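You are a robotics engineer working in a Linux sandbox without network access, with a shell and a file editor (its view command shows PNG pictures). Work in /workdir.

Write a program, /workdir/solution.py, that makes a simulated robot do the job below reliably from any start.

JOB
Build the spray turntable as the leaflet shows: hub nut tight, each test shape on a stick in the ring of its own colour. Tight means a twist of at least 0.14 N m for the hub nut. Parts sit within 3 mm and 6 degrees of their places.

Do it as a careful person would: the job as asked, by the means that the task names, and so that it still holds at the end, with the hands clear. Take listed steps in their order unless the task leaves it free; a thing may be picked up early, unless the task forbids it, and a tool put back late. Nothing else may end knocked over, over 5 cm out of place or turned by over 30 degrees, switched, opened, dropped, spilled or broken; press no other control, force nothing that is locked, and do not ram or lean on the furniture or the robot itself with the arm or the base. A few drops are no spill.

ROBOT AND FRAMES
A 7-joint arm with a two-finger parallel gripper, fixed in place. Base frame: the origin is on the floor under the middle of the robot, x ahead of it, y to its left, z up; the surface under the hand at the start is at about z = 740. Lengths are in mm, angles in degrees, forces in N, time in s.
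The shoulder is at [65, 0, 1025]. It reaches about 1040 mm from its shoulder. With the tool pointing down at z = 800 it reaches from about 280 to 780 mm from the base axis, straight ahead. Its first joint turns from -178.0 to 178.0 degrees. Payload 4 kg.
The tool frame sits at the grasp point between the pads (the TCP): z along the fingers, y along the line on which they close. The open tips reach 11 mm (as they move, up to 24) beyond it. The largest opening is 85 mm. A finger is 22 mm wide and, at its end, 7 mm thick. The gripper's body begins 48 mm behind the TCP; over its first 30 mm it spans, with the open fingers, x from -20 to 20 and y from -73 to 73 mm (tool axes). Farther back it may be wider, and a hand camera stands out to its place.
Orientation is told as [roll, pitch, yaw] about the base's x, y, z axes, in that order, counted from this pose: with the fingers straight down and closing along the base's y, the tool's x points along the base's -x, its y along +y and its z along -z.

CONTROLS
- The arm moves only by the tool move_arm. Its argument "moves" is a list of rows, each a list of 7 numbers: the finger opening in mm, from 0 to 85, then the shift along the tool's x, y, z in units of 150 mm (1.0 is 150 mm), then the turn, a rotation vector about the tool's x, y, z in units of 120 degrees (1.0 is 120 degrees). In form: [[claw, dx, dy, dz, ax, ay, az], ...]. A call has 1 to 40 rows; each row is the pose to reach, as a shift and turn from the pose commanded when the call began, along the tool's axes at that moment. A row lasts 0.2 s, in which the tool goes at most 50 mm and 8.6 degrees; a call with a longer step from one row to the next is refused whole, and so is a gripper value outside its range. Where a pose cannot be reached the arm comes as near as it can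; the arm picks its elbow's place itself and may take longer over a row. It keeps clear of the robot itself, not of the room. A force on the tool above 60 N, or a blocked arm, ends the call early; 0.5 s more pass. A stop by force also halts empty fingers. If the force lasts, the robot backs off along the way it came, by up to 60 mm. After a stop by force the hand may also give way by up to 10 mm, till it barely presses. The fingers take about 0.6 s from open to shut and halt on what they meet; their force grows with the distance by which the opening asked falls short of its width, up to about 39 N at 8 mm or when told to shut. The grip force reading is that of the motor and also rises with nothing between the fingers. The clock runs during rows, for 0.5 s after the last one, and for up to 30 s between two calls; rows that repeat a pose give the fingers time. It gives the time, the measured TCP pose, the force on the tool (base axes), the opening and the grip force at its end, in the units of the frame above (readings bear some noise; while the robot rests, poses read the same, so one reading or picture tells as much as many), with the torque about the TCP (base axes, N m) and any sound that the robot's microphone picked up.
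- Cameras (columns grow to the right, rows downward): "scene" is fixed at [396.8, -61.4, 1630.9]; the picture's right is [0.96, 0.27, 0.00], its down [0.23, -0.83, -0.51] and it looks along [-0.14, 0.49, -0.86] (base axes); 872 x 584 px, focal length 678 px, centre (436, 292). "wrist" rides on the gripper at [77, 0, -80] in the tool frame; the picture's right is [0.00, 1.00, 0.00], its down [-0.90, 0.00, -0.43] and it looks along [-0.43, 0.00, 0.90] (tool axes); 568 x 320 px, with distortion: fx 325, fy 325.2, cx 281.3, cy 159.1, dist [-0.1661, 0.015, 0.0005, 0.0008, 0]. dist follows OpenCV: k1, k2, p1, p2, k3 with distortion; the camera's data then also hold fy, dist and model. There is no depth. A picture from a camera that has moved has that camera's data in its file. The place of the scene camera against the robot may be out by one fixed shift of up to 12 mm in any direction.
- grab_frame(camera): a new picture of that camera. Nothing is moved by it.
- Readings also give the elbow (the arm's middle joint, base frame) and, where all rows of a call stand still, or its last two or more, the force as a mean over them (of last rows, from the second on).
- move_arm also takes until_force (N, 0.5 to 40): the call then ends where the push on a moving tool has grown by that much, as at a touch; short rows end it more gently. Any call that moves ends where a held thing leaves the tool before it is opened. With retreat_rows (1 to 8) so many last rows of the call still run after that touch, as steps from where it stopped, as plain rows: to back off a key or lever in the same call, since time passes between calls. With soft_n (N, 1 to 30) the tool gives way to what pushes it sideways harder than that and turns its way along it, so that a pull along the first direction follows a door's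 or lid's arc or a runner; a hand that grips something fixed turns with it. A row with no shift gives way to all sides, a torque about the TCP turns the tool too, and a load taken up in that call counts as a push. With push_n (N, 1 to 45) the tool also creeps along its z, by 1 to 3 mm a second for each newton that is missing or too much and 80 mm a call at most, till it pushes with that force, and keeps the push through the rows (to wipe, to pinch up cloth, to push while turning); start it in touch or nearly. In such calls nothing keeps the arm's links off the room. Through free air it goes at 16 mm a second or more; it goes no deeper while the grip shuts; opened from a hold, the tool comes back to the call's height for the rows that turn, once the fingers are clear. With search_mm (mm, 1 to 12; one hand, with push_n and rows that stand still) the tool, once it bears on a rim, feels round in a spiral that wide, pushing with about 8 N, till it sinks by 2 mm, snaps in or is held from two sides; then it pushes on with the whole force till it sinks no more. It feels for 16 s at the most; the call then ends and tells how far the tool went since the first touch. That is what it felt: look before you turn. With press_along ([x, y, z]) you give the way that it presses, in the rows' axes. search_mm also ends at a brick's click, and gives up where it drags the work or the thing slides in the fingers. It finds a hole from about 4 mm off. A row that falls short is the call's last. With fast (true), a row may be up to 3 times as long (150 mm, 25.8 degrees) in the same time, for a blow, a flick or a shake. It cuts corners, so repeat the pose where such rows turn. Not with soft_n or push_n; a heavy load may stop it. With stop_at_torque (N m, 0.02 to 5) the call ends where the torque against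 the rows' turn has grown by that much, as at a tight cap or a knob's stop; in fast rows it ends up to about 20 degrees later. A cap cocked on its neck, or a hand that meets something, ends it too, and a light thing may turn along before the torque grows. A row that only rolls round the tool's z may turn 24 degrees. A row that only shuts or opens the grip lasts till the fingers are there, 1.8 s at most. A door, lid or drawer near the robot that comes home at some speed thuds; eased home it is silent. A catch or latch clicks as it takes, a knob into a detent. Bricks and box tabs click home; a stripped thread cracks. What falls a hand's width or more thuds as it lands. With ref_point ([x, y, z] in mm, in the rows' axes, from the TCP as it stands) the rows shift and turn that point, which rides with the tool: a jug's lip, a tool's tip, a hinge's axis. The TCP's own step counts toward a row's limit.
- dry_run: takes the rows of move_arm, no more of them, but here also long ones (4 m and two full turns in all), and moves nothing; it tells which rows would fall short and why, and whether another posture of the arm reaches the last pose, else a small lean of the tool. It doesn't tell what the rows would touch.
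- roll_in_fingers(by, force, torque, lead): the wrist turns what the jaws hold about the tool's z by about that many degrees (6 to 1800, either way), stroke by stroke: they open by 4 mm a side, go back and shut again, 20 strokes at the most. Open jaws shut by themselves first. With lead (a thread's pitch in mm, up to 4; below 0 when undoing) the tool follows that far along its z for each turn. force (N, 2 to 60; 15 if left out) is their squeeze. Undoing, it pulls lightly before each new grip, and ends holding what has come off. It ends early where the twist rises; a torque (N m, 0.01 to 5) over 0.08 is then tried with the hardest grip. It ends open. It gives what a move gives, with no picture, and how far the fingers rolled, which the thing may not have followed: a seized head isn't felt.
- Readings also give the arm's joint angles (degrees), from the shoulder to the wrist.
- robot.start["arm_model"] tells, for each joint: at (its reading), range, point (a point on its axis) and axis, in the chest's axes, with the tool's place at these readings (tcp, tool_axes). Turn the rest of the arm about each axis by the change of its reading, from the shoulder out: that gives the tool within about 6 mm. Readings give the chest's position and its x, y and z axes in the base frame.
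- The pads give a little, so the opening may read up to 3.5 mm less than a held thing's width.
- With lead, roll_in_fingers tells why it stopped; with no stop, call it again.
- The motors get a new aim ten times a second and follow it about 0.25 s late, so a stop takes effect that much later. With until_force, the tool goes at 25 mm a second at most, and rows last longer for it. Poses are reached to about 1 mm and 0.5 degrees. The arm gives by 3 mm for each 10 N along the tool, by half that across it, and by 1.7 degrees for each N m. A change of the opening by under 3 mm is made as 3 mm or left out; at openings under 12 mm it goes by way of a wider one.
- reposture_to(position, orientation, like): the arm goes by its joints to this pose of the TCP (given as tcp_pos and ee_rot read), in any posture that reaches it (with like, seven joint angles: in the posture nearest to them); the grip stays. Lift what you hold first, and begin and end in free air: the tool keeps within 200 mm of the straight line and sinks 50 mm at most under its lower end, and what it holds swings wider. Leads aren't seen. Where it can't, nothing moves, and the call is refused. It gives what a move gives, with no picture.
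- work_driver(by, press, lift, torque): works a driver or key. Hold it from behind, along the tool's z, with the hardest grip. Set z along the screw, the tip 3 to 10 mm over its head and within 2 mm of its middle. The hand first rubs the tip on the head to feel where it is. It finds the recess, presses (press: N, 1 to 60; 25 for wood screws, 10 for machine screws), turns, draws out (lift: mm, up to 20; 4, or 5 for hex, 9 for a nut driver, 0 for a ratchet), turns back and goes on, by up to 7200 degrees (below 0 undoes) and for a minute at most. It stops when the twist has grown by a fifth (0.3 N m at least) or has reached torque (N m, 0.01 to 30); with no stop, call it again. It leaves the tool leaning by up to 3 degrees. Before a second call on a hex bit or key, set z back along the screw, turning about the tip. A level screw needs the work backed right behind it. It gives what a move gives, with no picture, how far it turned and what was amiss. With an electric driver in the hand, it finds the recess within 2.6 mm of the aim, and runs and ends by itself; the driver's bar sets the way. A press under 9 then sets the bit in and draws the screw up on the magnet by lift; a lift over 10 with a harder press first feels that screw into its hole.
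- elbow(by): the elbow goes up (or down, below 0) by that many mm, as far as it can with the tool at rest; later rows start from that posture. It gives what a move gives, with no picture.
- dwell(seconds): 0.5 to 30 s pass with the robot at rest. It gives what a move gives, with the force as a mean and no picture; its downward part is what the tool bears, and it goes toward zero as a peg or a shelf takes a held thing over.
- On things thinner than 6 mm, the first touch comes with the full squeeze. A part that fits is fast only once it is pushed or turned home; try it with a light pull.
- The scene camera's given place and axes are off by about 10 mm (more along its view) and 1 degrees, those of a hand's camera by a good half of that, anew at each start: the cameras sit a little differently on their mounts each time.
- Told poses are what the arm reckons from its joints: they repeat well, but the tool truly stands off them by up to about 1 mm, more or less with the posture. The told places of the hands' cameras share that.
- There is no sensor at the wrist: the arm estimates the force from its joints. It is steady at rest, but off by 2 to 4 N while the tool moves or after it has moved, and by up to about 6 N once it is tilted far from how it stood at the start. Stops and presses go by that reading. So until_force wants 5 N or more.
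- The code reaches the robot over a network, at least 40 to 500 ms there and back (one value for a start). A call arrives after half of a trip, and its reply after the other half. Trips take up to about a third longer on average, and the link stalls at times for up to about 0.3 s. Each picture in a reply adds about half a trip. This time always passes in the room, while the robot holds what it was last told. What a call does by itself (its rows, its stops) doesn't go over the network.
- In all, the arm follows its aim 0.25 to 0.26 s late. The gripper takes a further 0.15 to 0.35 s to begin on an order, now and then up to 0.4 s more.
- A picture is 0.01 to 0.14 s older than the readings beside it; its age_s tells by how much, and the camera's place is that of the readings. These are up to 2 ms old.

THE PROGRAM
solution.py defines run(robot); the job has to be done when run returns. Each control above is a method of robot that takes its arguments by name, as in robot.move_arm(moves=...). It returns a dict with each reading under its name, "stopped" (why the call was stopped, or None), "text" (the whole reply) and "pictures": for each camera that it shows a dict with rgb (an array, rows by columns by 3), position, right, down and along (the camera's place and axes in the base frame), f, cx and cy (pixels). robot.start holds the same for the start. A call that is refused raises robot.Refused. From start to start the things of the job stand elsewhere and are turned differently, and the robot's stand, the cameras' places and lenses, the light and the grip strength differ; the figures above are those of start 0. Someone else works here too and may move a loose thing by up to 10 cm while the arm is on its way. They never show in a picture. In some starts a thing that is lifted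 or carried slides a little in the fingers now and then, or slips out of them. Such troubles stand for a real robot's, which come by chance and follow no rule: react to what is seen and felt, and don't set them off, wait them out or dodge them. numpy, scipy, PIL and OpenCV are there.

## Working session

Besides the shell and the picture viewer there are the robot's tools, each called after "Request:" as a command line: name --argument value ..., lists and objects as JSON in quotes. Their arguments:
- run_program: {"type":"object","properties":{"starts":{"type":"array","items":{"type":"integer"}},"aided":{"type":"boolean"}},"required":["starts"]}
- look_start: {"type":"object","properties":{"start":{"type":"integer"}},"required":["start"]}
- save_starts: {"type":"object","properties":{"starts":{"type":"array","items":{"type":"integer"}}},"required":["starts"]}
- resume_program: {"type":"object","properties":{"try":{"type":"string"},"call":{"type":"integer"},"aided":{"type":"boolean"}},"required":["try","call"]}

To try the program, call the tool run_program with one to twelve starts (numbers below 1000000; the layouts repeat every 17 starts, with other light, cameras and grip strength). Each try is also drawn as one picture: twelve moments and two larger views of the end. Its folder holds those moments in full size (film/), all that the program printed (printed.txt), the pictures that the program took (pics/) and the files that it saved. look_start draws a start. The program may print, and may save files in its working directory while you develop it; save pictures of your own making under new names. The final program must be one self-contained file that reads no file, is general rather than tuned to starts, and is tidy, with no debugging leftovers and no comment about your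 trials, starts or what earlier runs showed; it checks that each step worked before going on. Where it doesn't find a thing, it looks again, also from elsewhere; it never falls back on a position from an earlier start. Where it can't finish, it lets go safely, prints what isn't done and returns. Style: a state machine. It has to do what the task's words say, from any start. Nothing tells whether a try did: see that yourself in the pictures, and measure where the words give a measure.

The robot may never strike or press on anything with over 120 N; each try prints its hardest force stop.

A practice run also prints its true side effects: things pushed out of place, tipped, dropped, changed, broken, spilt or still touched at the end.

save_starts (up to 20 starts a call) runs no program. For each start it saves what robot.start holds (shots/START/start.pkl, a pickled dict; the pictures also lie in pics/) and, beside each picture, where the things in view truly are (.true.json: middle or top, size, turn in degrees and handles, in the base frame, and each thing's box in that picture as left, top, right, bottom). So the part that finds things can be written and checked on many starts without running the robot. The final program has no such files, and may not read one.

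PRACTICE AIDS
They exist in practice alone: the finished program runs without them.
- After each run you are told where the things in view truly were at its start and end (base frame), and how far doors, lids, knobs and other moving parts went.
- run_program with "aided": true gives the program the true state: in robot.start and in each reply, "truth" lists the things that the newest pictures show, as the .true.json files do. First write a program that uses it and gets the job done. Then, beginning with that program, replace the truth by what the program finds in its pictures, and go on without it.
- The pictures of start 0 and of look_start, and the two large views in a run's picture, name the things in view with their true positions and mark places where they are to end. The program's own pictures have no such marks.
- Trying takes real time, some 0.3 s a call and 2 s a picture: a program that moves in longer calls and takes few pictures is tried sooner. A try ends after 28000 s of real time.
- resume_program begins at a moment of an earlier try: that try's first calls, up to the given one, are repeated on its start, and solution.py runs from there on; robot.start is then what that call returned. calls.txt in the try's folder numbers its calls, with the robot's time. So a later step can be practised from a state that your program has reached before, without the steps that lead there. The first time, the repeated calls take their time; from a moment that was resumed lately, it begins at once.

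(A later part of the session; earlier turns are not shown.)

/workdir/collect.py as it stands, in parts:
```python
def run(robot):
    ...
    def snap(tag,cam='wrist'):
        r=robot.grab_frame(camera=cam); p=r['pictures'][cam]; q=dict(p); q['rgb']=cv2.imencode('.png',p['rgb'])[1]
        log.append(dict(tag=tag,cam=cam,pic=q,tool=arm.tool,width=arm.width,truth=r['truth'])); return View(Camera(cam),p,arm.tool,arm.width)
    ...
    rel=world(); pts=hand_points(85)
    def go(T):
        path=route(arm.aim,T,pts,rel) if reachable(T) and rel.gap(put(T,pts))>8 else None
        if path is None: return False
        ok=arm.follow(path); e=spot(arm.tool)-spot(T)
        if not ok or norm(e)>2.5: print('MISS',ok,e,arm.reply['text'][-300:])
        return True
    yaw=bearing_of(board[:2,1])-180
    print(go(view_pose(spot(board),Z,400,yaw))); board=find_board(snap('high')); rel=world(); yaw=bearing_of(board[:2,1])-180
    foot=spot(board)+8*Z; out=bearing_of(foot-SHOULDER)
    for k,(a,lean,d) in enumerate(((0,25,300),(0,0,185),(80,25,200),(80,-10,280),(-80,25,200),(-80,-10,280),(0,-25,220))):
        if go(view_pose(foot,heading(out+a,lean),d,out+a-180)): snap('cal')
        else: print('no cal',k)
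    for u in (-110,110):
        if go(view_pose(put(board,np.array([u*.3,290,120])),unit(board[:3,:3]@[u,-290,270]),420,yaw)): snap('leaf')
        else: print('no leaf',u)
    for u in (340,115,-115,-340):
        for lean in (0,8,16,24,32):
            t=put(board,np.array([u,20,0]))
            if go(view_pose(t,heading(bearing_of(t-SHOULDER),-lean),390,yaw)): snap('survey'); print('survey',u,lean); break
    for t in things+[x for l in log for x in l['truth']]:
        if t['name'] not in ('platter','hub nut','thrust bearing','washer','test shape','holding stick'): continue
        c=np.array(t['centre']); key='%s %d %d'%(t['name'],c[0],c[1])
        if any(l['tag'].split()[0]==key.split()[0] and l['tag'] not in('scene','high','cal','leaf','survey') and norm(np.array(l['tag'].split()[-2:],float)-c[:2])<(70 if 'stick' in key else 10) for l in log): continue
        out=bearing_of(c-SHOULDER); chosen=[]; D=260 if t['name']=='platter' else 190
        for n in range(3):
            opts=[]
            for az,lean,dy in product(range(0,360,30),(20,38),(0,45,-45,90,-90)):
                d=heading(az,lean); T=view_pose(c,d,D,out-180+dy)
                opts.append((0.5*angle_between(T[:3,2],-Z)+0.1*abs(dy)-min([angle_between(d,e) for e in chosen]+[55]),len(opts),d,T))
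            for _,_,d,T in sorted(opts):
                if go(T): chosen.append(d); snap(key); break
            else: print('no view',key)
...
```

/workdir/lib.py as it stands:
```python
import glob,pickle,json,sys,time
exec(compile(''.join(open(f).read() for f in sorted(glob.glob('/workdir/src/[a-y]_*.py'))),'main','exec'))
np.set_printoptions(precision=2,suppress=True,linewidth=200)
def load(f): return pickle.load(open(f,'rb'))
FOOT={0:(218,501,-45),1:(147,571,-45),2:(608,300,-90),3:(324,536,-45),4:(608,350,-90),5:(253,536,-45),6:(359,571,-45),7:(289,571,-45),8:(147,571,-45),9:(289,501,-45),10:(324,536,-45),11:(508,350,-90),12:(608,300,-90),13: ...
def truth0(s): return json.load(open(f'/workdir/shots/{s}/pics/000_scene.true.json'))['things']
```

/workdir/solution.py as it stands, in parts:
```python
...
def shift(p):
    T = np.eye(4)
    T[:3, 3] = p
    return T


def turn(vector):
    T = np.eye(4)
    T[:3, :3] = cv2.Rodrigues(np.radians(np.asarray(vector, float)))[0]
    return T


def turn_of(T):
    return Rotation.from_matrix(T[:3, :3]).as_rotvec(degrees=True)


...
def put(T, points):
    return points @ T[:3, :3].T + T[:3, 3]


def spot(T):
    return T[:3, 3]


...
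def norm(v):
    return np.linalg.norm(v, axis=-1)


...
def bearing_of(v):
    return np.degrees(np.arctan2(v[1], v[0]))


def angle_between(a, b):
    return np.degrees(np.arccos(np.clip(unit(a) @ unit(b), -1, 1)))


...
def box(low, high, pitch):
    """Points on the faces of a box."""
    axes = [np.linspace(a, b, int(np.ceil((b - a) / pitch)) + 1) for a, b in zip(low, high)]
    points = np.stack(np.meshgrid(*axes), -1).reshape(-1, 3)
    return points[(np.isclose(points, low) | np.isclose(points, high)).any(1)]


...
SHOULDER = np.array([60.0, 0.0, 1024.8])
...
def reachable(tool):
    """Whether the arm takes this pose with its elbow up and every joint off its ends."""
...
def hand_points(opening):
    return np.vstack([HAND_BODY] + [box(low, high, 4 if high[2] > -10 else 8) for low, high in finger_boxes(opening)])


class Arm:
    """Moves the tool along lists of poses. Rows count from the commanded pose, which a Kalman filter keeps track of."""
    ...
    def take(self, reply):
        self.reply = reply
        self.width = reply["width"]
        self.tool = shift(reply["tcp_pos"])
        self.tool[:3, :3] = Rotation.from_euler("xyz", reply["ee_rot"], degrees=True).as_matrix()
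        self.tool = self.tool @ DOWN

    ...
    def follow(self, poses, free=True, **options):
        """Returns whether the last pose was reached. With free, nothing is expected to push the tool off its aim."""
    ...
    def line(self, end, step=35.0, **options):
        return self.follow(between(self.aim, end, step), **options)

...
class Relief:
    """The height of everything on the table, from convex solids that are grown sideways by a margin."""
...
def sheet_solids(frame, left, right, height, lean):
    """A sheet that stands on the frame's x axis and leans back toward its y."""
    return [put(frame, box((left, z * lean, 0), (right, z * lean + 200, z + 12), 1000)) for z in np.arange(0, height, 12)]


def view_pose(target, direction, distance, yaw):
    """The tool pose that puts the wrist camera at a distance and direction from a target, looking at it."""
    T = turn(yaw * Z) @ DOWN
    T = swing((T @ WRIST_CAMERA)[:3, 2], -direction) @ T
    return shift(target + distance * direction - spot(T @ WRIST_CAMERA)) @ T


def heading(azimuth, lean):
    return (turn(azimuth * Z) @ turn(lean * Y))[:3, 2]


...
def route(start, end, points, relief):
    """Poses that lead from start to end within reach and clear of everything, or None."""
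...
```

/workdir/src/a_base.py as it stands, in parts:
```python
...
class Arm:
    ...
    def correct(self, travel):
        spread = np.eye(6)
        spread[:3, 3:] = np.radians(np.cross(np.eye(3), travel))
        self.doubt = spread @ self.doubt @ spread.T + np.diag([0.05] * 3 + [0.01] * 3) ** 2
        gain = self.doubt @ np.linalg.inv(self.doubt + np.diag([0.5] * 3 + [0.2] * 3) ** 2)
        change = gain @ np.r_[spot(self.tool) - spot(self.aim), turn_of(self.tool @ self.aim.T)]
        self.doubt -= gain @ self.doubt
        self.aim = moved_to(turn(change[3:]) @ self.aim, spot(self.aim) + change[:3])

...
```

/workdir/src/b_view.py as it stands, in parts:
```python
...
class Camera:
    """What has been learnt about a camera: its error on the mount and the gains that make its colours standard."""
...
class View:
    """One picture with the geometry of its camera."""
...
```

Request:
run_program --starts '[1,6]' --aided true

```text
start 1: the program ran to its end; ended at 158 s after 71 calls; force stops 0; side effects: none; picture: runs/015_start1/film.png
truly, at the start (base frame, mm): thrust bearing middle [2.0, 483.0, 752.0], turned 165.0 degrees; platter middle [4.0, 763.0, 764.0], turned -35.0 degrees; washer middle [-110.0, 647.0, 755.0], turned -45.0 degrees; holding stick middle [336.0, 495.0, 785.0], turned -45.0 degrees; test shape middle [404.0, 583.0, 757.0], turned -31.0 degrees; holding stick middle [375.0, 456.0, 785.0], turned -45.0 degrees; test shape middle [493.0, 297.0, 759.0], turned 165.0 degrees; holding stick middle [414.0, 418.0, 785.0], turned -45.0 degrees; test shape middle [298.0, 389.0, 763.0], turned 136.0 degrees; holding stick middle [453.0, 379.0, 785.0], turned -45.0 degrees; test shape middle [186.0, 416.0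, 763.0], turned -109.0 degrees; hub nut middle [-28.0, 584.0, 754.0], turned -151.0 degrees; ink middle [554.0, 278.0, 777.0], turned -45.0 degrees; thinner middle [607.0, 232.0, 777.0], turned -45.0 degrees; fixative middle [628.0, 303.0, 777.0], turned -45.0 degrees; folded white t-shirt middle [610.0, 31.0, 771.0], turned -44.0 degrees
truly, at the end (base frame, mm): thrust bearing middle [2.0, 483.0, 752.0], turned 165.0 degrees; platter middle [4.0, 763.0, 764.0], turned -35.0 degrees; washer middle [-110.0, 647.0, 755.0], turned -45.0 degrees; holding stick middle [336.0, 495.0, 785.0], turned -45.0 degrees; test shape middle [404.0, 583.0, 757.0], turned -31.0 degrees; holding stick middle [375.0, 456.0, 785.0], turned -45.0 degrees; holding stick middle [414.0, 418.0, 785.0], turned -45.0 degrees; test shape middle [298.0, 389.0, 763.0], turned 136.0 degrees; holding stick middle [453.0, 379.0, 785.0], turned -45.0 degrees; test shape middle [186.0, 416.0, 763.0], turned -109.0 degrees; hub nut middle [-28.0, 584.0, 754.0], turned -151.0 degrees; turntable board middle [140.0, 564.0, 750.0], turned -45.0 degrees; turntable foot middle [147.0, 571.0, 786.0], turned -45.0 degrees
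 view test shape 404 583
no view hub nut -28 584
no view hub nut -28 584
no view hub nut -28 584
no view thrust bearing 2 483
no view thrust bearing 2 483
no view thrust bearing 2 483
no view test shape 404 583
no view test shape 404 583
no view test shape 404 583
no view hub nut -28 584
no view hub nut -28 584
no view hub nut -28 584
no view thrust bearing 2 483
no view thrust bearing 2 483
no view thrust bearing 2 483
no view test shape 404 583
no view test shape 404 583
no view test shape 404 583
no view hub nut -28 584
no view hub nut -28 584
no view hub nut -28 584
no view thrust bearing 2 483
no view thrust bearing 2 483
no view thrust bearing 2 483
no view test shape 404 583
no view test shape 404 583
no view test shape 404 583
no view hub nut -28 584
no view hub nut -28 584
no view hub nut -28 584
no view thrust bearing 2 483
no view thrust bearing 2 483
no view thrust bearing 2 483
no view test shape 404 583
no view test shape 404 583
no view test shape 404 583
no view hub nut -28 584
no view hub nut -28 584
no view hub nut -28 584
no view thrust bearing 2 483
no view thrust bearing 2 483
no view thrust bearing 2 483
no view test shape 404 583
no view test shape 404 583
no view test shape 404 583
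no view hub nut -28 584
no view hub nut -28 584
no view hub nut -28 584
no view thrust bearing 2 483
no view thrust bearing 2 483
no view thrust bearing 2 483
no view test shape 404 583
no view test shape 404 583
no view test shape 404 583
no view hub nut -28 584
no view hub nut -28 584
no view hub nut -28 584
no view thrust bearing 2 483
no view thrust bearing 2 483
no view thrust bearing 2 483
no view test shape 404 583
no view test shape 404 583
no view test shape 404 583
no view hub nut -28 584
no view hub nut -28 584
no view hub nut -28 584
no view thrust bearing 2 483
no view thrust bearing 2 483
no view thrust bearing 2 483
no view test shape 404 583
no view test shape 404 583
no view test shape 404 583
no view hub nut -28 584
no view hub nut -28 584
no view hub nut -28 584
no view thrust bearing 2 483
no view thrust bearing 2 483
no view thrust bearing 2 483
no view test shape 404 583
no view test shape 404 583
no view test shape 404 583
no view hub nut -28 584
no view hub nut -28 584
no view hub nut -28 584
no view thrust bearing 2 483
no view thrust bearing 2 483
no view thrust bearing 2 483
no view test shape 404 583
no view test shape 404 583
no view test shape 404 583
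no view hub nut -28 584
no view hub nut -28 584
no view hub nut -28 584
33

start 6: the program ran to its end; ended at 151 s after 64 calls; force stops 0; side effects: none; picture: runs/015_start6/film.png
truly, at the start (base frame, mm): thrust bearing middle [218.0, 524.0, 752.0], turned -57.0 degrees; platter middle [193.0, 876.0, 764.0], turned 58.0 degrees; washer middle [103.0, 647.0, 755.0], turned -45.0 degrees; holding stick middle [548.0, 495.0, 785.0], turned -45.0 degrees; test shape middle [614.0, 245.0, 763.0], turned 87.0 degrees; holding stick middle [587.0, 456.0, 785.0], turned -45.0 degrees; test shape middle [595.0, 369.0, 763.0], turned 18.0 degrees; holding stick middle [626.0, 418.0, 785.0], turned -45.0 degrees; test shape middle [773.0, 345.0, 757.0], turned -149.0 degrees; holding stick middle [665.0, 379.0, 785.0], turned -45.0 degrees; test shape middle [492.0, 485.0, 763.0], turned 133.0 degrees; hub nut middle [177.0, 657.0, 754.0], turned 5.0 degrees; turntable foot middle [359.0, 571.0, 786.0], turned -45.0 degrees; turntable board middle [352.0, 564.0, 750.0], turned -45.0 degrees
truly, at the end (base frame, mm): thrust bearing middle [218.0, 524.0, 752.0], turned -57.0 degrees; platter middle [193.0, 876.0, 764.0], turned 58.0 degrees; washer middle [103.0, 647.0, 755.0], turned -45.0 degrees; holding stick middle [548.0, 495.0, 785.0], turned -45.0 degrees; test shape middle [614.0, 245.0, 763.0], turned 87.0 degrees; holding stick middle [587.0, 456.0, 785.0], turned -45.0 degrees; test shape middle [595.0, 369.0, 763.0], turned 18.0 degrees; test shape middle [492.0, 485.0, 763.0], turned 133.0 degrees; hub nut middle [177.0, 657.0, 754.0], turned 5.0 degrees; turntable board middle [352.0, 564.0, 750.0], turned -45.0 degrees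; turntable foot middle [359.0, 571.0, 786.0], turned -45.0 degrees; turntable leaflet middle [640.0, 756.0, 873.0], turned -41.0 degrees; ink middle [766.0, 278.0, 777.0], turned -45.0 degrees; fixative middle [840.0, 303.0, 777.0], turned -45.0 degrees; thinner middle [819.0, 232.0, 777.0], turned -45.0 degrees
218 524
no view thrust bearing 218 524
no view thrust bearing 218 524
no view washer 103 647
no view washer 103 647
no view washer 103 647
no view test shape 773 345
no view test shape 773 345
no view test shape 773 345
no view hub nut 177 657
no view hub nut 177 657
no view hub nut 177 657
no view thrust bearing 218 524
no view thrust bearing 218 524
no view thrust bearing 218 524
no view washer 103 647
no view washer 103 647
no view washer 103 647
no view test shape 773 345
no view test shape 773 345
no view test shape 773 345
no view hub nut 177 657
no view hub nut 177 657
no view hub nut 177 657
no view thrust bearing 218 524
no view thrust bearing 218 524
no view thrust bearing 218 524
no view washer 103 647
no view washer 103 647
no view washer 103 647
no view test shape 773 345
no view test shape 773 345
no view test shape 773 345
no view hub nut 177 657
no view hub nut 177 657
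no view hub nut 177 657
no view thrust bearing 218 524
no view thrust bearing 218 524
no view thrust bearing 218 524
no view washer 103 647
no view washer 103 647
no view washer 103 647
no view test shape 773 345
no view test shape 773 345
no view test shape 773 345
no view hub nut 177 657
no view hub nut 177 657
no view hub nut 177 657
no view thrust bearing 218 524
no view thrust bearing 218 524
no view thrust bearing 218 524
no view washer 103 647
no view washer 103 647
no view washer 103 647
no view test shape 773 345
no view test shape 773 345
no view test shape 773 345
no view hub nut 177 657
no view hub nut 177 657
no view hub nut 177 657
no view thrust bearing 218 524
no view thrust bearing 218 524
no view thrust bearing 218 524
no view washer 103 647
no view washer 103 647
no view washer 103 647
no view test shape 773 345
no view test shape 773 345
no view test shape 773 345
no view hub nut 177 657
no view hub nut 177 657
no view hub nut 177 657
no view thrust bearing 218 524
no view thrust bearing 218 524
no view thrust bearing 218 524
no view washer 103 647
no view washer 103 647
no view washer 103 647
no view test shape 773 345
no view test shape 773 345
no view test shape 773 345
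no view hub nut 177 657
no view hub nut 177 657
no view hub nut 177 657
no view thrust bearing 218 524
no view thrust bearing 218 524
no view thrust bearing 218 524
no view washer 103 647
no view washer 103 647
no view washer 103 647
no view test shape 773 345
no view test shape 773 345
no view test shape 773 345
no view hub nut 177 657
no view hub nut 177 657
no view hub nut 177 657
30
```

```bash
cd /workdir; python - <<'E'
s=open('collect.py').read()
s=s.replace("    for t in things+[x for l in log for x in l['truth']]:\n","""    allt=things+[x for l in log for x in l['truth']]; done=[]
    rel=Relief(sheet_solids(board@shift([0,190,-6]),-260,260,290,0.577)+[put(shift([*t['centre'][:2],0])@turn(t['yaw']*Z),box((-t['size'][0]/2,-t['size'][1]/2,740),(t['size'][0]/2,t['size'][1]/2,t['foot_top_z'][1]),5000)) for t in allt if 'leaflet' not in t['name'] and t['foot_top_z'][1]<900],8)
    for t in allt:
""")
a=s.index("        if any(l['tag']"); b=s.index("        out=bearing_of(c-SH")
s=s[:a]+"        if any(n==t['name'] and norm(c-e)<(70 if 'stick' in n else 10) for n,e in done): continue\n        done.append((t['name'],c))\n"+s[b:]
s=s.replace("snap('survey'); print('survey',u,lean); break","snap('survey'); break").replace("print(go(view_pose(spot(board),Z,400,yaw)))","assert go(view_pose(spot(board),Z,400,yaw))")
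open('collect.py','w').write(s)
E
cat src/[a-y]_*.py collect.py > solution.py; head -12 runs/015_start6/printed.txt; rm -rf runs/015*/pics
```

```text
True
no cal 1
no cal 6
no leaf 110
survey 340 0
survey 115 0
survey -115 0
survey -340 8
no view thrust bearing 218 524
no view thrust bearing 218 524
no view thrust bearing 218 524
no view washer 103 647
```

Request:
run_program --starts '[1,6,9,14,2,8,11,4]' --aided true

```text
start 1: the program ran to its end; ended at 225 s after 94 calls; force stops 0; side effects: none; picture: runs/016_start1/film.png
truly, at the start (base frame, mm): thrust bearing middle [2.0, 483.0, 752.0], turned 165.0 degrees; platter middle [4.0, 763.0, 764.0], turned -35.0 degrees; washer middle [-110.0, 647.0, 755.0], turned -45.0 degrees; holding stick middle [336.0, 495.0, 785.0], turned -45.0 degrees; test shape middle [404.0, 583.0, 757.0], turned -31.0 degrees; holding stick middle [375.0, 456.0, 785.0], turned -45.0 degrees; test shape middle [493.0, 297.0, 759.0], turned 165.0 degrees; holding stick middle [414.0, 418.0, 785.0], turned -45.0 degrees; test shape middle [298.0, 389.0, 763.0], turned 136.0 degrees; holding stick middle [453.0, 379.0, 785.0], turned -45.0 degrees; test shape middle [186.0, 416.0, 763.0], turned -109.0 degrees; hub nut middle [-28.0, 584.0, 754.0], turned -151.0 degrees; ink middle [554.0, 278.0, 777.0], turned -45.0 degrees; thinner middle [607.0, 232.0, 777.0], turned -45.0 degrees; fixative middle [628.0, 303.0, 777.0], turned -45.0 degrees; folded white t-shirt middle [610.0, 31.0, 771.0], turned -44.0 degrees
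truly, at the end (base frame, mm): thrust bearing middle [2.0, 483.0, 752.0], turned 165.0 degrees; platter middle [4.0, 763.0, 764.0], turned -35.0 degrees; washer middle [-110.0, 647.0, 755.0], turned -45.0 degrees; holding stick middle [336.0, 495.0, 785.0], turned -45.0 degrees; test shape middle [404.0, 583.0, 757.0], turned -31.0 degrees; holding stick middle [375.0, 456.0, 785.0], turned -45.0 degrees; holding stick middle [414.0, 418.0, 785.0], turned -45.0 degrees; holding stick middle [453.0, 379.0, 785.0], turned -45.0 degrees; test shape middle [186.0, 416.0, 763.0], turned -109.0 degrees; hub nut middle [-28.0, 584.0, 754.0], turned -151.0 degrees; turntable foot middle [147.0, 571.0, 786.0], turned -45.0 degrees; turntable board middle [140.0, 564.0, 750.0], turned -45.0 degrees; turntable leaflet middle [284.0, 890.0, 873.0], turned -49.0 degrees
no cal 1
no cal 6
no leaf 110
MISS True [0.56941367 1.20089582 2.26795523] : [-0.17, -0.11, -0.04]
width: 85.3
grasp_force: 0.0
joint angles: [66.3, 63.5, -69.0, 77.6, 60.2, 71.1, -38.8]
elbow: [218.9, 339.1, 1218.3]
joints allow a turn about the tool's z of: [190.0, -220.0]
chest position: [-0.0, 0.0, 1024.7]
chest axes: [[1.0, 0.0, 0.0], [0.0, 1.0, 0.0], [0.0, 0.0, 1.0]]
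42

start 6: the program ran to its end; ended at 232 s after 93 calls; force stops 0; side effects: none; picture: runs/016_start6/film.png
truly, at the start (base frame, mm): thrust bearing middle [218.0, 524.0, 752.0], turned -57.0 degrees; platter middle [193.0, 876.0, 764.0], turned 58.0 degrees; washer middle [103.0, 647.0, 755.0], turned -45.0 degrees; holding stick middle [548.0, 495.0, 785.0], turned -45.0 degrees; test shape middle [614.0, 245.0, 763.0], turned 87.0 degrees; holding stick middle [587.0, 456.0, 785.0], turned -45.0 degrees; test shape middle [595.0, 369.0, 763.0], turned 18.0 degrees; holding stick middle [626.0, 418.0, 785.0], turned -45.0 degrees; test shape middle [773.0, 345.0, 757.0], turned -149.0 degrees; holding stick middle [665.0, 379.0, 785.0], turned -45.0 degrees; test shape middle [492.0, 485.0, 763.0], turned 133.0 degrees; hub nut middle [177.0, 657.0, 754.0], turned 5.0 degrees; turntable foot middle [359.0, 571.0, 786.0], turned -45.0 degrees; turntable board middle [352.0, 564.0, 750.0], turned -45.0 degrees
truly, at the end (base frame, mm): thrust bearing middle [218.0, 524.0, 752.0], turned -57.0 degrees; platter middle [193.0, 876.0, 764.0], turned 58.0 degrees; washer middle [103.0, 647.0, 755.0], turned -45.0 degrees; holding stick middle [548.0, 495.0, 785.0], turned -45.0 degrees; test shape middle [614.0, 245.0, 763.0], turned 87.0 degrees; holding stick middle [587.0, 456.0, 785.0], turned -45.0 degrees; test shape middle [595.0, 369.0, 763.0], turned 18.0 degrees; holding stick middle [626.0, 418.0, 785.0], turned -45.0 degrees; test shape middle [773.0, 345.0, 757.0], turned -149.0 degrees; holding stick middle [665.0, 379.0, 785.0], turned -45.0 degrees; test shape middle [492.0, 485.0, 763.0], turned 133.0 degrees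; hub nut middle [177.0, 657.0, 754.0], turned 5.0 degrees; turntable foot middle [359.0, 571.0, 786.0], turned -45.0 degrees; turntable board middle [352.0, 564.0, 750.0], turned -45.0 degrees; pad box middle [83.0, 1010.0, 754.0], turned 43.0 degrees
no cal 1
no cal 6
no leaf 110
MISS True [-1.31428484 -1.82092321 -3.58770627] e: [-0.17, -0.23, 0.15]
width: 85.1
grasp_force: 0.0
joint angles: [68.8, 58.7, -33.7, 57.4, 35.5, 67.5, -18.4]
elbow: [195.8, 331.0, 1245.8]
joints allow a turn about the tool's z of: [200.0, -200.0]
chest position: [-0.0, 0.0, 1024.7]
chest axes: [[1.0, 0.0, 0.0], [0.0, 1.0, 0.0], [0.0, 0.0, 1.0]]
MISS True [-0.6975762  -1.3353557  -2.65458289] ue: [-0.38, -0.03, 0.02]
width: 85.1
grasp_force: 0.1
joint angles: [62.8, 51.9, -21.0, 69.7, 7.9, 50.4, -94.2]
elbow: [215.9, 291.0, 1286.2]
joints allow a turn about the tool's z of: [120.0, -300.0]
chest position: [-0.0, 0.0, 1024.7]
chest axes: [[1.0, 0.0, 0.0], [0.0, 1.0, 0.0], [0.0, 0.0, 1.0]]
MISS True [-0.23506485 -1.32250613 -2.36967309] e: [-0.25, -0.08, -0.05]
width: 85.1
grasp_force: 0.1
joint angles: [56.2, 54.0, -49.8, 87.3, 66.6, 47.6, 50.6]
elbow: [253.8, 276.1, 1275.8]
joints allow a turn about the tool's z of: [310.0, -130.0]
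chest position: [-0.0, 0.0, 1024.7]
chest axes: [[1.0, 0.0, 0.0], [0.0, 1.0, 0.0], [0.0, 0.0, 1.0]]
42

start 9: the program ran to its end; ended at 214 s after 95 calls; force stops 0; side effects: none; picture: runs/016_start9/film.png
truly, at the start (base frame, mm): thrust bearing middle [255.0, 366.0, 752.0], turned 149.0 degrees; platter middle [144.0, 712.0, 764.0], turned 138.0 degrees; washer middle [32.0, 576.0, 755.0], turned -45.0 degrees; holding stick middle [478.0, 425.0, 785.0], turned -45.0 degrees; test shape middle [634.0, 364.0, 763.0], turned -52.0 degrees; holding stick middle [517.0, 386.0, 785.0], turned -45.0 degrees; test shape middle [453.0, 489.0, 763.0], turned 29.0 degrees; holding stick middle [555.0, 347.0, 785.0], turned -45.0 degrees; test shape middle [402.0, 389.0, 763.0], turned -28.0 degrees; holding stick middle [594.0, 308.0, 785.0], turned -45.0 degrees; test shape middle [580.0, 110.0, 754.0], turned -169.0 degrees; hub nut middle [-100.0, 640.0, 754.0], turned 158.0 degrees; ink middle [695.0, 207.0, 777.0], turned -45.0 degrees; thinner middle [748.0, 161.0, 777.0], turned -45.0 degrees
truly, at the end (base frame, mm): thrust bearing middle [255.0, 366.0, 752.0], turned 149.0 degrees; platter middle [144.0, 712.0, 764.0], turned 138.0 degrees; washer middle [32.0, 576.0, 755.0], turned -45.0 degrees; holding stick middle [478.0, 425.0, 785.0], turned -45.0 degrees; test shape middle [634.0, 364.0, 763.0], turned -52.0 degrees; holding stick middle [517.0, 386.0, 785.0], turned -45.0 degrees; test shape middle [453.0, 489.0, 763.0], turned 29.0 degrees; holding stick middle [555.0, 347.0, 785.0], turned -45.0 degrees; test shape middle [402.0, 389.0, 763.0], turned -28.0 degrees; holding stick middle [594.0, 308.0, 785.0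], turned -45.0 degrees; test shape middle [580.0, 110.0, 754.0], turned -169.0 degrees; hub nut middle [-100.0, 640.0, 754.0], turned 158.0 degrees; pad box middle [13.0, 939.0, 754.0], turned 43.0 degrees; polish tin middle [-51.0, 989.0, 753.0], turned -45.0 degrees; turntable foot middle [289.0, 501.0, 786.0], turned -45.0 degrees; brown carton right bottom flap middle [-314.0, 923.0, 744.0], turned to -0.0 degrees (shut 90.0, open 0.0)
truly, parts that move: brown carton right bottom flap turns from 90 (shut) to 0 (open) degrees: -0 at the start, -0 to -0 on the way, -0 at the end
no cal 1
no cal 6
no leaf 110
42

start 14: the program ran to its end; ended at 226 s after 95 calls; force stops 0; side effects: none; picture: runs/016_start14/film.png
truly, at the start (base frame, mm): thrust bearing middle [114.0, 513.0, 752.0], turned -165.0 degrees; platter middle [110.0, 712.0, 764.0], turned -43.0 degrees; washer middle [-4.0, 612.0, 755.0], turned -45.0 degrees; holding stick middle [442.0, 460.0, 785.0], turned -45.0 degrees; test shape middle [427.0, 530.0, 763.0], turned 12.0 degrees; holding stick middle [481.0, 421.0, 785.0], turned -45.0 degrees; test shape middle [449.0, 199.0, 763.0], turned -112.0 degrees; holding stick middle [520.0, 382.0, 785.0], turned -45.0 degrees; test shape middle [594.0, 246.0, 757.0], turned -154.0 degrees; holding stick middle [559.0, 343.0, 785.0], turned -45.0 degrees; test shape middle [583.0, 458.0, 757.0], turned 82.0 degrees; hub nut middle [-97.0, 655.0, 754.0], turned -45.0 degrees; ink middle [660.0, 243.0, 777.0], turned -45.0 degrees; thinner middle [713.0, 197.0, 777.0], turned -45.0 degrees; fixative middle [734.0, 267.0, 777.0], turned -45.0 degrees; folded white t-shirt middle [716.0, -5.0, 771.0], turned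 -44.0 degrees
truly, at the end (base frame, mm): thrust bearing middle [114.0, 513.0, 752.0], turned -165.0 degrees; platter middle [110.0, 712.0, 764.0], turned -43.0 degrees; washer middle [-4.0, 612.0, 755.0], turned -45.0 degrees; test shape middle [427.0, 530.0, 763.0], turned 12.0 degrees; test shape middle [449.0, 199.0, 763.0], turned -112.0 degrees; holding stick middle [520.0, 382.0, 785.0], turned -45.0 degrees; holding stick middle [559.0, 343.0, 785.0], turned -45.0 degrees; test shape middle [583.0, 458.0, 757.0], turned 82.0 degrees; hub nut middle [-97.0, 655.0, 754.0], turned -45.0 degrees; turntable foot middle [253.0, 536.0, 786.0], turned -45.0 degrees; turntable board middle [246.0, 529.0, 750.0], turned -45.0 degrees; pad box middle [-23.0, 974.0, 754.0], turned 43.0 degrees; polish tin middle [-86.0, 1024.0, 753.0], turned -45.0 degrees; brown carton right bottom flap middle [-350.0, 959.0, 744.0], turned to -0.0 degrees (shut 90.0, open 0.0)
truly, parts that move: brown carton right bottom flap turns from 90 (shut) to 0 (open) degrees: -0 at the start, -0 to -0 on the way, -0 at the end
no cal 1
no cal 6
no leaf 110
42

start 2: the program ran to its end; ended at 226 s after 93 calls; force stops 0; side effects: none; picture: runs/016_start2/film.png
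truly, at the start (base frame, mm): thrust bearing middle [491.0, 676.0, 752.0], turned -160.0 degrees; platter middle [702.0, 638.0, 764.0], turned -164.0 degrees; washer middle [480.0, 535.0, 755.0], turned -90.0 degrees; holding stick middle [688.0, 113.0, 785.0], turned -90.0 degrees; test shape middle [773.0, 32.0, 763.0], turned 60.0 degrees; holding stick middle [688.0, 58.0, 785.0], turned -90.0 degrees; test shape middle [540.0, 11.0, 763.0], turned 115.0 degrees; holding stick middle [688.0, 3.0, 785.0], turned -90.0 degrees; test shape middle [490.0, -91.0, 763.0], turned -46.0 degrees; holding stick middle [688.0, -52.0, 785.0], turned -90.0 degrees; test shape middle [632.0, -119.0, 763.0], turned -11.0 degrees; hub nut middle [419.0, 311.0, 754.0], turned -109.0 degrees; turntable foot middle [608.0, 300.0, 786.0], turned -90.0 degrees; turntable board middle [598.0, 300.0, 750.0], turned -90.0 degrees
truly, at the end (base frame, mm): thrust bearing middle [491.0, 676.0, 752.0], turned -160.0 degrees; platter middle [702.0, 638.0, 764.0], turned -164.0 degrees; washer middle [480.0, 535.0, 755.0], turned -90.0 degrees; holding stick middle [688.0, 113.0, 785.0], turned -90.0 degrees; test shape middle [773.0, 32.0, 763.0], turned 60.0 degrees; holding stick middle [688.0, 58.0, 785.0], turned -90.0 degrees; test shape middle [540.0, 11.0, 763.0], turned 115.0 degrees; holding stick middle [688.0, 3.0, 785.0], turned -90.0 degrees; test shape middle [490.0, -91.0, 763.0], turned -46.0 degrees; holding stick middle [688.0, -52.0, 785.0], turned -90.0 degrees; test shape middle [632.0, -119.0, 763.0], turned -11.0 degrees; hub nut middle [419.0, 311.0, 754.0], turned -109.0 degrees; turntable board middle [598.0, 300.0, 750.0], turned -90.0 degrees; turntable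 foot middle [608.0, 300.0, 786.0], turned -90.0 degrees
truly, parts that move: brown carton right bottom flap turns from 90 (shut) to 0 (open) degrees: -0 at the start, -0 to -0 on the way, -0 at the end; brown carton right wall turns from 90 (shut) to 0 (open) degrees: 2 at the start, 2 to 2 on the way, 2 at the end
no cal 1
no cal 6
no leaf 110
42

start 8: the program ran to its end; ended at 245 s after 95 calls; force stops 0; side effects: none; picture: runs/016_start8/film.png
truly, at the start (base frame, mm): thrust bearing middle [37.0, 518.0, 752.0], turned 144.0 degrees; platter middle [-11.0, 790.0, 764.0], turned -20.0 degrees; washer middle [-110.0, 647.0, 755.0], turned -45.0 degrees; holding stick middle [336.0, 495.0, 785.0], turned -45.0 degrees; test shape middle [296.0, 363.0, 763.0], turned 142.0 degrees; holding stick middle [375.0, 456.0, 785.0], turned -45.0 degrees; test shape middle [402.0, 345.0, 763.0], turned 59.0 degrees; holding stick middle [414.0, 418.0, 785.0], turned -45.0 degrees; test shape middle [553.0, 382.0, 763.0], turned -73.0 degrees; holding stick middle [453.0, 379.0, 785.0], turned -45.0 degrees; test shape middle [451.0, 255.0, 757.0], turned 167.0 degrees; hub nut middle [-132.0, 575.0, 752.0], turned -33.0 degrees; ink middle [554.0, 278.0, 777.0], turned -45.0 degrees; thinner middle [607.0, 232.0, 777.0], turned -45.0 degrees; fixative middle [628.0, 303.0, 777.0], turned -45.0 degrees
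truly, at the end (base frame, mm): thrust bearing middle [37.0, 518.0, 752.0], turned 144.0 degrees; platter middle [-11.0, 790.0, 764.0], turned -20.0 degrees; washer middle [-110.0, 647.0, 755.0], turned -45.0 degrees; holding stick middle [336.0, 495.0, 785.0], turned -45.0 degrees; test shape middle [296.0, 363.0, 763.0], turned 142.0 degrees; holding stick middle [375.0, 456.0, 785.0], turned -45.0 degrees; test shape middle [402.0, 345.0, 763.0], turned 59.0 degrees; holding stick middle [414.0, 418.0, 785.0], turned -45.0 degrees; test shape middle [553.0, 382.0, 763.0], turned -73.0 degrees; holding stick middle [453.0, 379.0, 785.0], turned -45.0 degrees; test shape middle [451.0, 255.0, 757.0], turned 167.0 degrees; hub nut middle [-132.0, 575.0, 752.0], turned -33.0 degrees; turntable foot middle [147.0, 571.0, 786.0], turned -45.0 degrees; turntable board middle [140.0, 564.0, 750.0], turned -45.0 degrees
no cal 1
no cal 6
no leaf 110
MISS True [0.8862751  2.31653283 2.25481378] ue: [0.08, -0.04, 0.15]
width: 85.1
grasp_force: 0.0
joint angles: [41.7, 44.5, -34.9, 80.9, 29.2, 57.9, -21.3]
elbow: [283.0, 190.1, 1326.7]
joints allow a turn about the tool's z of: [210.0, -220.0]
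chest position: [0.0, -0.0, 1024.9]
chest axes: [[1.0, 0.0, 0.0], [0.0, 1.0, 0.0], [0.0, 0.0, 1.0]]
MISS True [1.17670483 1.26900546 1.82940978] rque: [0.17, -0.09, 0.1]
width: 85.1
grasp_force: 0.1
joint angles: [37.7, 42.8, -49.1, 98.4, 59.1, 51.1, 45.3]
elbow: [288.0, 167.0, 1337.1]
joints allow a turn about the tool's z of: [310.0, -140.0]
chest position: [0.0, -0.0, 1024.9]
chest axes: [[1.0, 0.0, 0.0], [0.0, 1.0, 0.0], [0.0, 0.0, 1.0]]
MISS True [ 1.81105166 -0.26652907  1.73839505] que: [0.11, 0.19, 0.02]
width: 85.1
grasp_force: 0.0
joint angles: [29.9, 25.0, -21.5, 123.9, -2.5, 18.6, -85.6]
elbow: [214.9, 81.9, 1407.0]
joints allow a turn about the tool's z of: [150.0, -340.0]
chest position: [0.0, -0.0, 1024.9]
chest axes: [[1.0, 0.0, 0.0], [0.0, 1.0, 0.0], [0.0, 0.0, 1.0]]
MISS True [0.4621209  2.4736865  2.14765621] que: [0.3, -0.04, 0.19]
width: 85.1
grasp_force: 0.1
joint angles: [21.5, 51.9, -31.9, 68.7, 26.8, 60.5, -16.4]
elbow: [369.1, 115.0, 1287.0]
joints allow a turn about the tool's z of: [200.0, -210.0]
chest position: [0.0, -0.0, 1024.9]
chest axes: [[1.0, 0.0, 0.0], [0.0, 1.0, 0.0], [0.0, 0.0, 1.0]]
MISS True [-2.20510153 -5.67172794 -6.73941317] rque: [0.26, -0.09, 0.2]
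width: 85.1
grasp_force: 0.0
joint angles: [89.4, 55.5, -46.3, 75.0, 47.6, 64.0, -31.1]
elbow: [70.9, 344.1, 1266.9]
joints allow a turn about the tool's z of: [170.0, -220.0]
chest position: [0.0, -0.0, 1024.9]
chest axes: [[1.0, 0.0, 0.0], [0.0, 1.0, 0.0], [0.0, 0.0, 1.0]]
MISS True [-0.41991318 -3.32773477 -3.98688916] ue: [0.2, 0.02, -0.11]
width: 85.1
grasp_force: 0.0
joint angles: [82.6, 48.5, -32.8, 83.4, 19.2, 45.2, -102.1]
elbow: [107.1, 309.0, 1306.0]
joints allow a turn about the tool's z of: [110.0, -310.0]
chest position: [0.0, -0.0, 1024.9]
chest axes: [[1.0, 0.0, 0.0], [0.0, 1.0, 0.0], [0.0, 0.0, 1.0]]
MISS True [ 0.03144169 -2.54949474 -2.29262876] e: [0.11, -0.06, -0.05]
width: 85.1
grasp_force: 0.1
joint angles: [77.5, 52.7, -58.1, 101.1, 76.7, 48.2, 39.4]
elbow: [140.0, 322.1, 1284.1]
joints allow a turn about the tool's z of: [240.0, -130.0]
chest position: [0.0, -0.0, 1024.9]
chest axes: [[1.0, 0.0, 0.0], [0.0, 1.0, 0.0], [0.0, 0.0, 1.0]]
42

start 11: the program ran to its end; ended at 212 s after 94 calls; force stops 0; side effects: none; picture: runs/016_start11/film.png
truly, at the start (base frame, mm): thrust bearing middle [319.0, 439.0, 751.0], turned 2.0 degrees; platter middle [535.0, 539.0, 764.0], turned -97.0 degrees; washer middle [380.0, 585.0, 755.0], turned -90.0 degrees; holding stick middle [588.0, 163.0, 785.0], turned -90.0 degrees; test shape middle [650.0, 199.0, 763.0], turned 33.0 degrees; holding stick middle [588.0, 108.0, 785.0], turned -90.0 degrees; test shape middle [401.0, 219.0, 763.0], turned 88.0 degrees; holding stick middle [588.0, 53.0, 785.0], turned -90.0 degrees; test shape middle [473.0, -67.0, 763.0], turned 67.0 degrees; holding stick middle [588.0, -2.0, 785.0], turned -90.0 degrees; test shape middle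 [424.0, 65.0, 763.0], turned -75.0 degrees; hub nut middle [364.0, 715.0, 754.0], turned 98.0 degrees; turntable foot middle [508.0, 350.0, 786.0], turned -90.0 degrees; turntable board middle [498.0, 350.0, 750.0], turned -90.0 degrees; turntable leaflet middle [810.0, 310.0, 873.0], turned -90.0 degrees
truly, at the end (base frame, mm): platter middle [535.0, 539.0, 764.0], turned -97.0 degrees; washer middle [380.0, 585.0, 755.0], turned -90.0 degrees; holding stick middle [588.0, 163.0, 785.0], turned -90.0 degrees; test shape middle [609.0, 251.0, 763.0], turned 29.0 degrees; holding stick middle [588.0, 108.0, 785.0], turned -90.0 degrees; test shape middle [401.0, 219.0, 763.0], turned 88.0 degrees; holding stick middle [588.0, 53.0, 785.0], turned -90.0 degrees; test shape middle [473.0, -67.0, 763.0], turned 67.0 degrees; holding stick middle [588.0, -2.0, 785.0], turned -90.0 degrees; test shape middle [424.0, 65.0, 763.0], turned -75.0 degrees; hub nut middle [364.0, 715.0, 754.0], turned 98.0 degrees; pad box middle [623.0, 855.0, 754.0], turned -2.0 degrees; turntable foot middle [508.0, 350.0, 786.0], turned -90.0 degrees; turntable board middle [498.0, 350.0, 750.0], turned -90.0 degrees; polish tin middle [613.0, 935.0, 753.0], turned -90.0 degrees; brown carton right bottom flap middle [380.0, 1075.0, 744.0], turned to -0.0 degrees (shut 90.0, open 0.0)
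truly, parts that move: brown carton right wall turns from 90 (shut) to 0 (open) degrees: 2 at the start, 2 to 2 on the way, 2 at the end; brown carton right bottom flap turns from 90 (shut) to 0 (open) degrees: -0 at the start, -0 to -0 on the way, -0 at the end
no cal 1
no cal 6
no leaf 110
MISS True [-3.37513516 -0.83644619 -1.15922603] orque: [-0.11, -0.2, -0.1]
width: 85.2
grasp_force: 0.1
joint angles: [63.8, 73.6, 19.9, 16.8, -30.8, 83.1, 4.6]
elbow: [244.0, 360.0, 1142.0]
joints allow a turn about the tool's z of: [180.0, -170.0]
chest position: [0.0, 0.0, 1024.7]
chest axes: [[1.0, 0.0, 0.0], [0.0, 1.0, 0.0], [0.0, 0.0, 1.0]]
42

start 4: the program ran to its end; ended at 217 s after 92 calls; force stops 0; side effects: none; picture: runs/016_start4/film.png
truly, at the start (base frame, mm): thrust bearing middle [470.0, 644.0, 752.0], turned 109.0 degrees; platter middle [665.0, 723.0, 764.0], turned 88.0 degrees; washer middle [480.0, 585.0, 755.0], turned -90.0 degrees; holding stick middle [688.0, 163.0, 785.0], turned -90.0 degrees; test shape middle [627.0, -23.0, 763.0], turned 38.0 degrees; holding stick middle [688.0, 108.0, 785.0], turned -90.0 degrees; test shape middle [588.0, 81.0, 763.0], turned -174.0 degrees; holding stick middle [688.0, 53.0, 785.0], turned -90.0 degrees; test shape middle [629.0, 174.0, 763.0], turned -64.0 degrees; holding stick middle [688.0, -2.0, 785.0], turned -90.0 degrees; test shape middle [766.0, 78.0, 763.0], turned 26.0 degrees; hub nut middle [552.0, 485.0, 754.0], turned -110.0 degrees; turntable foot middle [608.0, 350.0, 786.0], turned -90.0 degrees; turntable board middle [598.0, 350.0, 750.0], turned -90.0 degrees
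truly, at the end (base frame, mm): thrust bearing middle [470.0, 644.0, 752.0], turned 109.0 degrees; platter middle [665.0, 723.0, 764.0], turned 88.0 degrees; washer middle [480.0, 585.0, 755.0], turned -90.0 degrees; holding stick middle [688.0, 163.0, 785.0], turned -90.0 degrees; test shape middle [627.0, -23.0, 763.0], turned 38.0 degrees; holding stick middle [688.0, 108.0, 785.0], turned -90.0 degrees; holding stick middle [688.0, 53.0, 785.0], turned -90.0 degrees; test shape middle [629.0, 174.0, 763.0], turned -64.0 degrees; holding stick middle [688.0, -2.0, 785.0], turned -90.0 degrees; test shape middle [766.0, 78.0, 763.0], turned 26.0 degrees; hub nut middle [552.0, 485.0, 754.0], turned -110.0 degrees; turntable foot middle [608.0, 350.0, 786.0], turned -90.0 degrees; turntable board middle [598.0, 350.0, 750.0], turned -90.0 degrees
no cal 0
no cal 1
no cal 6
no leaf 110
MISS True [-2.69914575 -0.86359311 -2.81570518] que: [-0.13, 0.28, 0.07]
width: 85.2
grasp_force: 0.1
joint angles: [34.5, 59.2, -20.6, 50.9, 14.9, 66.2, -7.0]
elbow: [359.9, 200.1, 1242.0]
joints allow a turn about the tool's z of: [190.0, -200.0]
chest position: [-0.0, 0.0, 1024.7]
chest axes: [[1.0, 0.0, 0.0], [0.0, 1.0, 0.0], [0.0, 0.0, 1.0]]
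41
```

```bash
cd /workdir; rm -rf runs/016*/pics; cat src/[a-y]_*.py - > solution.py <<'E'
def run(robot):
    np.set_printoptions(precision=2,suppress=True,linewidth=200)
    arm=Arm(robot); rel=Relief([],8); pts=hand_points(85); f=open('log.txt','w'); rng=np.random.default_rng(1)
    C=[(450,250,760),(-130,575,760),(300,360,760),(0,780,760),(550,380,760)]
    for k in range(16):
        c=np.array(C[k%5],float); out=bearing_of(c-SHOULDER)
        while True:
            T=view_pose(c,heading(rng.uniform(0,360),25),300,out-180+rng.uniform(-90,90))
            path=route(arm.aim,T,pts,rel) if reachable(T) and angle_between(T[:3,2],-Z)<30 else None
            if path: break
        d=norm(spot(T)-spot(arm.aim)); arm.follow(path); a=arm.tool.copy(); t=arm.reply['t']
        arm.take(robot.dwell(seconds=1)); b=arm.tool.copy(); 
        arm.line(T); c2=arm.tool.copy()
        print(len(path),round(d),'err',spot(a)-spot(T),turn_of(a@T.T),'dwell',spot(b)-spot(a),'again',spot(c2)-spot(T),turn_of(c2@T.T),file=f)
E
```

```text
(no output)
```

Request:
run_program --starts '[8]' --aided true

```text
start 8: the program ran to its end; ended at 132 s after 49 calls; force stops 0; side effects: none; picture: runs/017_start8/film.png
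truly, at the start (base frame, mm): thrust bearing middle [37.0, 518.0, 752.0], turned 144.0 degrees; platter middle [-11.0, 790.0, 764.0], turned -20.0 degrees; washer middle [-110.0, 647.0, 755.0], turned -45.0 degrees; holding stick middle [336.0, 495.0, 785.0], turned -45.0 degrees; test shape middle [296.0, 363.0, 763.0], turned 142.0 degrees; holding stick middle [375.0, 456.0, 785.0], turned -45.0 degrees; test shape middle [402.0, 345.0, 763.0], turned 59.0 degrees; holding stick middle [414.0, 418.0, 785.0], turned -45.0 degrees; test shape middle [553.0, 382.0, 763.0], turned -73.0 degrees; holding stick middle [453.0, 379.0, 785.0], turned -45.0 degrees; test shape middle [451.0, 255.0, 757.0], turned 167.0 degrees; hub nut middle [-132.0, 575.0, 752.0], turned -33.0 degrees; ink middle [554.0, 278.0, 777.0], turned -45.0 degrees; thinner middle [607.0, 232.0, 777.0], turned -45.0 degrees; fixative middle [628.0, 303.0, 777.0], turned -45.0 degrees
truly, at the end (base frame, mm): thrust bearing middle [37.0, 518.0, 752.0], turned 144.0 degrees; platter middle [-11.0, 790.0, 764.0], turned -20.0 degrees; washer middle [-110.0, 647.0, 755.0], turned -45.0 degrees; holding stick middle [336.0, 495.0, 785.0], turned -45.0 degrees; test shape middle [296.0, 363.0, 763.0], turned 142.0 degrees; holding stick middle [375.0, 456.0, 785.0], turned -45.0 degrees; test shape middle [402.0, 345.0, 763.0], turned 59.0 degrees; holding stick middle [414.0, 418.0, 785.0], turned -45.0 degrees; test shape middle [553.0, 382.0, 763.0], turned -73.0 degrees; holding stick middle [453.0, 379.0, 785.0], turned -45.0 degrees; test shape middle [451.0, 255.0, 757.0], turned 167.0 degrees; hub nut middle [-132.0, 575.0, 752.0], turned -33.0 degrees; ink middle [554.0, 278.0, 777.0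], turned -45.0 degrees; thinner middle [607.0, 232.0, 777.0], turned -45.0 degrees; fixative middle [628.0, 303.0, 777.0], turned -45.0 degrees; folded white t-shirt middle [610.0, 31.0, 771.0], turned -44.0 degrees
```

```bash
cd /workdir; cat runs/017_start8/log.txt
```

```text
12 145 err [ 0.37 -0.73 -0.24] [-0.02 -0.01 -0.14] dwell [0.  0.3 0.1] again [-0.53  0.97 -0.24] [-0.07 -0.03 -0.02]
25 677 err [-0.81 -0.87 -0.76] [ 0.01 -0.    0.08] dwell [0.  0.  0.5] again [-0.81  0.13 -0.36] [-0.03  0.04  0.14]
15 481 err [0.82 1.43 1.36] [0.02 0.11 0.22] dwell [-0.4  0.2 -0.1] again [0.32 1.13 0.66] [0.   0.07 0.17]
14 426 err [-1.49 -0.43 -0.64] [-0.   -0.02  0.09] dwell [ 0.   0.  -0.1] again [-1.29  0.57 -0.64] [-0.04 -0.01  0.09]
23 714 err [0.56 2.51 1.76] [0.13 0.1  0.36] dwell [-0.2  0.3 -0.1] again [0.26 1.91 0.86] [0.01 0.04 0.16]
8 143 err [0.76 1.62 0.14] [0.11 0.13 0.37] dwell [0.1 0.3 0.1] again [0.56 0.92 0.44] [0.11 0.1  0.29]
22 683 err [-1.24 -2.85 -2.49] [0.03 0.07 0.24] dwell [0.2 0.1 0. ] again [-0.84 -1.65 -1.49] [0.01 0.05 0.17]
15 477 err [1.15 1.22 1.16] [0.05 0.14 0.25] dwell [-0.5  0.2 -0.1] again [0.65 1.42 1.06] [0.04 0.12 0.27]
23 449 err [-2.02 -1.62 -1.06] [ 0.03 -0.06  0.09] dwell [ 0.   0.  -0.2] again [-1.62 -0.62 -1.46] [-0.02 -0.04  0.07]
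35 661 err [2.28 4.1  2.28] [-0.03  0.11  0.27] dwell [-0.2 -0.3 -0.1] again [1.78 2.7  2.38] [0.01 0.07 0.2 ]
7 122 err [3.06 2.42 1.86] [0.2  0.23 0.62] dwell [ 0.   0.1 -0.2] again [2.66 1.02 0.56] [0.25 0.24 0.59]
27 774 err [  5.77 -10.99  -3.74] [ 0.49 -0.18 -0.68] dwell [-0.1 -0.3 -0.3] again [-0.03 -0.59 -1.54] [-0.   -0.06 -0.06]
17 499 err [0.36 1.16 1.16] [-0.    0.05  0.11] dwell [-0.3  0.1  0.1] again [-0.24  0.46  0.46] [0.01 0.02 0.11]
12 395 err [-1.49 -0.5  -0.94] [-0.    0.01  0.12] dwell [ 0.3 -0.1  0.4] again [-1.09 -0.6  -0.54] [ 0.01 -0.02  0.05]
18 582 err [0.81 1.77 2.57] [0.17 0.13 0.37] dwell [-0.1  0.1  0.2] again [0.31 0.77 0.67] [0.12 0.11 0.26]
23 279 err [2.15 0.02 1.  ] [0.13 0.14 0.26] dwell [ 0.   0.1 -0.1] again [1.25 0.22 0.  ] [0.09 0.11 0.23]
```

```bash
cd /workdir; sed -i 's/np.radians(np.cross(np.eye(3), travel))/np.radians(np.cross(np.eye(3), travel)).T/' src/a_base.py
cat >> lib.py <<'E'
def session(s,run=None):
    f=sorted(glob.glob(f'/workdir/runs/{run or "*"}_start{s}/log.pkl'))[0 if run is None else -1]; L=load(f); cams={n:Camera(n) for n in('scene','wrist')}
    for l in L:
        l['pic']['rgb']=cv2.imdecode(l['pic']['rgb'],1); l['view']=View(cams[l['cam']],l['pic'],l['tool'],l['width'])
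    return L,cams
def mont(out,ims,cols,scale=1):
    ims=[np.clip(i,0,255).astype(np.uint8) for i in ims]; ims=[np.dstack([i]*3) if i.ndim==2 else i for i in ims]
    ims=[cv2.resize(i,None,fx=scale,fy=scale,interpolation=cv2.INTER_CUBIC if scale>1 else cv2.INTER_AREA) for i in ims]
    h=max(i.shape[0] for i in ims);w=max(i.shape[1] for i in ims); M=np.zeros(((len(ims)+cols-1)//cols*h,cols*w,3),np.uint8)
    for k,i in enumerate(ims): M[k//cols*h:k//cols*h+i.shape[0],k%cols*w:k%cols*w+i.shape[1]]=i
    cv2.imwrite(out,M[...,::-1])
E
python - <<'E'
from lib import *
L,c=session(14,'016')
mont('v/m.png',[l['view'].rgb*(0.6+0.4*l['view'].clear[...,None]) for l in L[1:13]],3)
print([l['tag'] for l in L])
E
```

```text
['scene', 'high', 'cal', 'cal', 'cal', 'cal', 'cal', 'leaf', 'survey', 'survey', 'survey', 'survey', 'thrust bearing 114 513', 'thrust bearing 114 513', 'thrust bearing 114 513', 'platter 110 712', 'platter 110 712', 'platter 110 712', 'washer -4 612', 'washer -4 612', 'washer -4 612', 'holding stick 442 460', 'holding stick 442 460', 'holding stick 442 460', 'test shape 427 530', 'test shape 427 530', 'test shape 427 530', 'test shape 449 199', 'test shape 449 199', 'test shape 449 199', 'holding stick 520 382', 'holding stick 520 382', 'holding stick 520 382', 'test shape 594 246', 'test shape 594 246', 'test shape 594 246', 'test shape 583 458', 'test shape 583 458', 'test shape 583 458', 'hub nut -97 655', 'hub nut -97 655', 'hub nut -97 655']
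```

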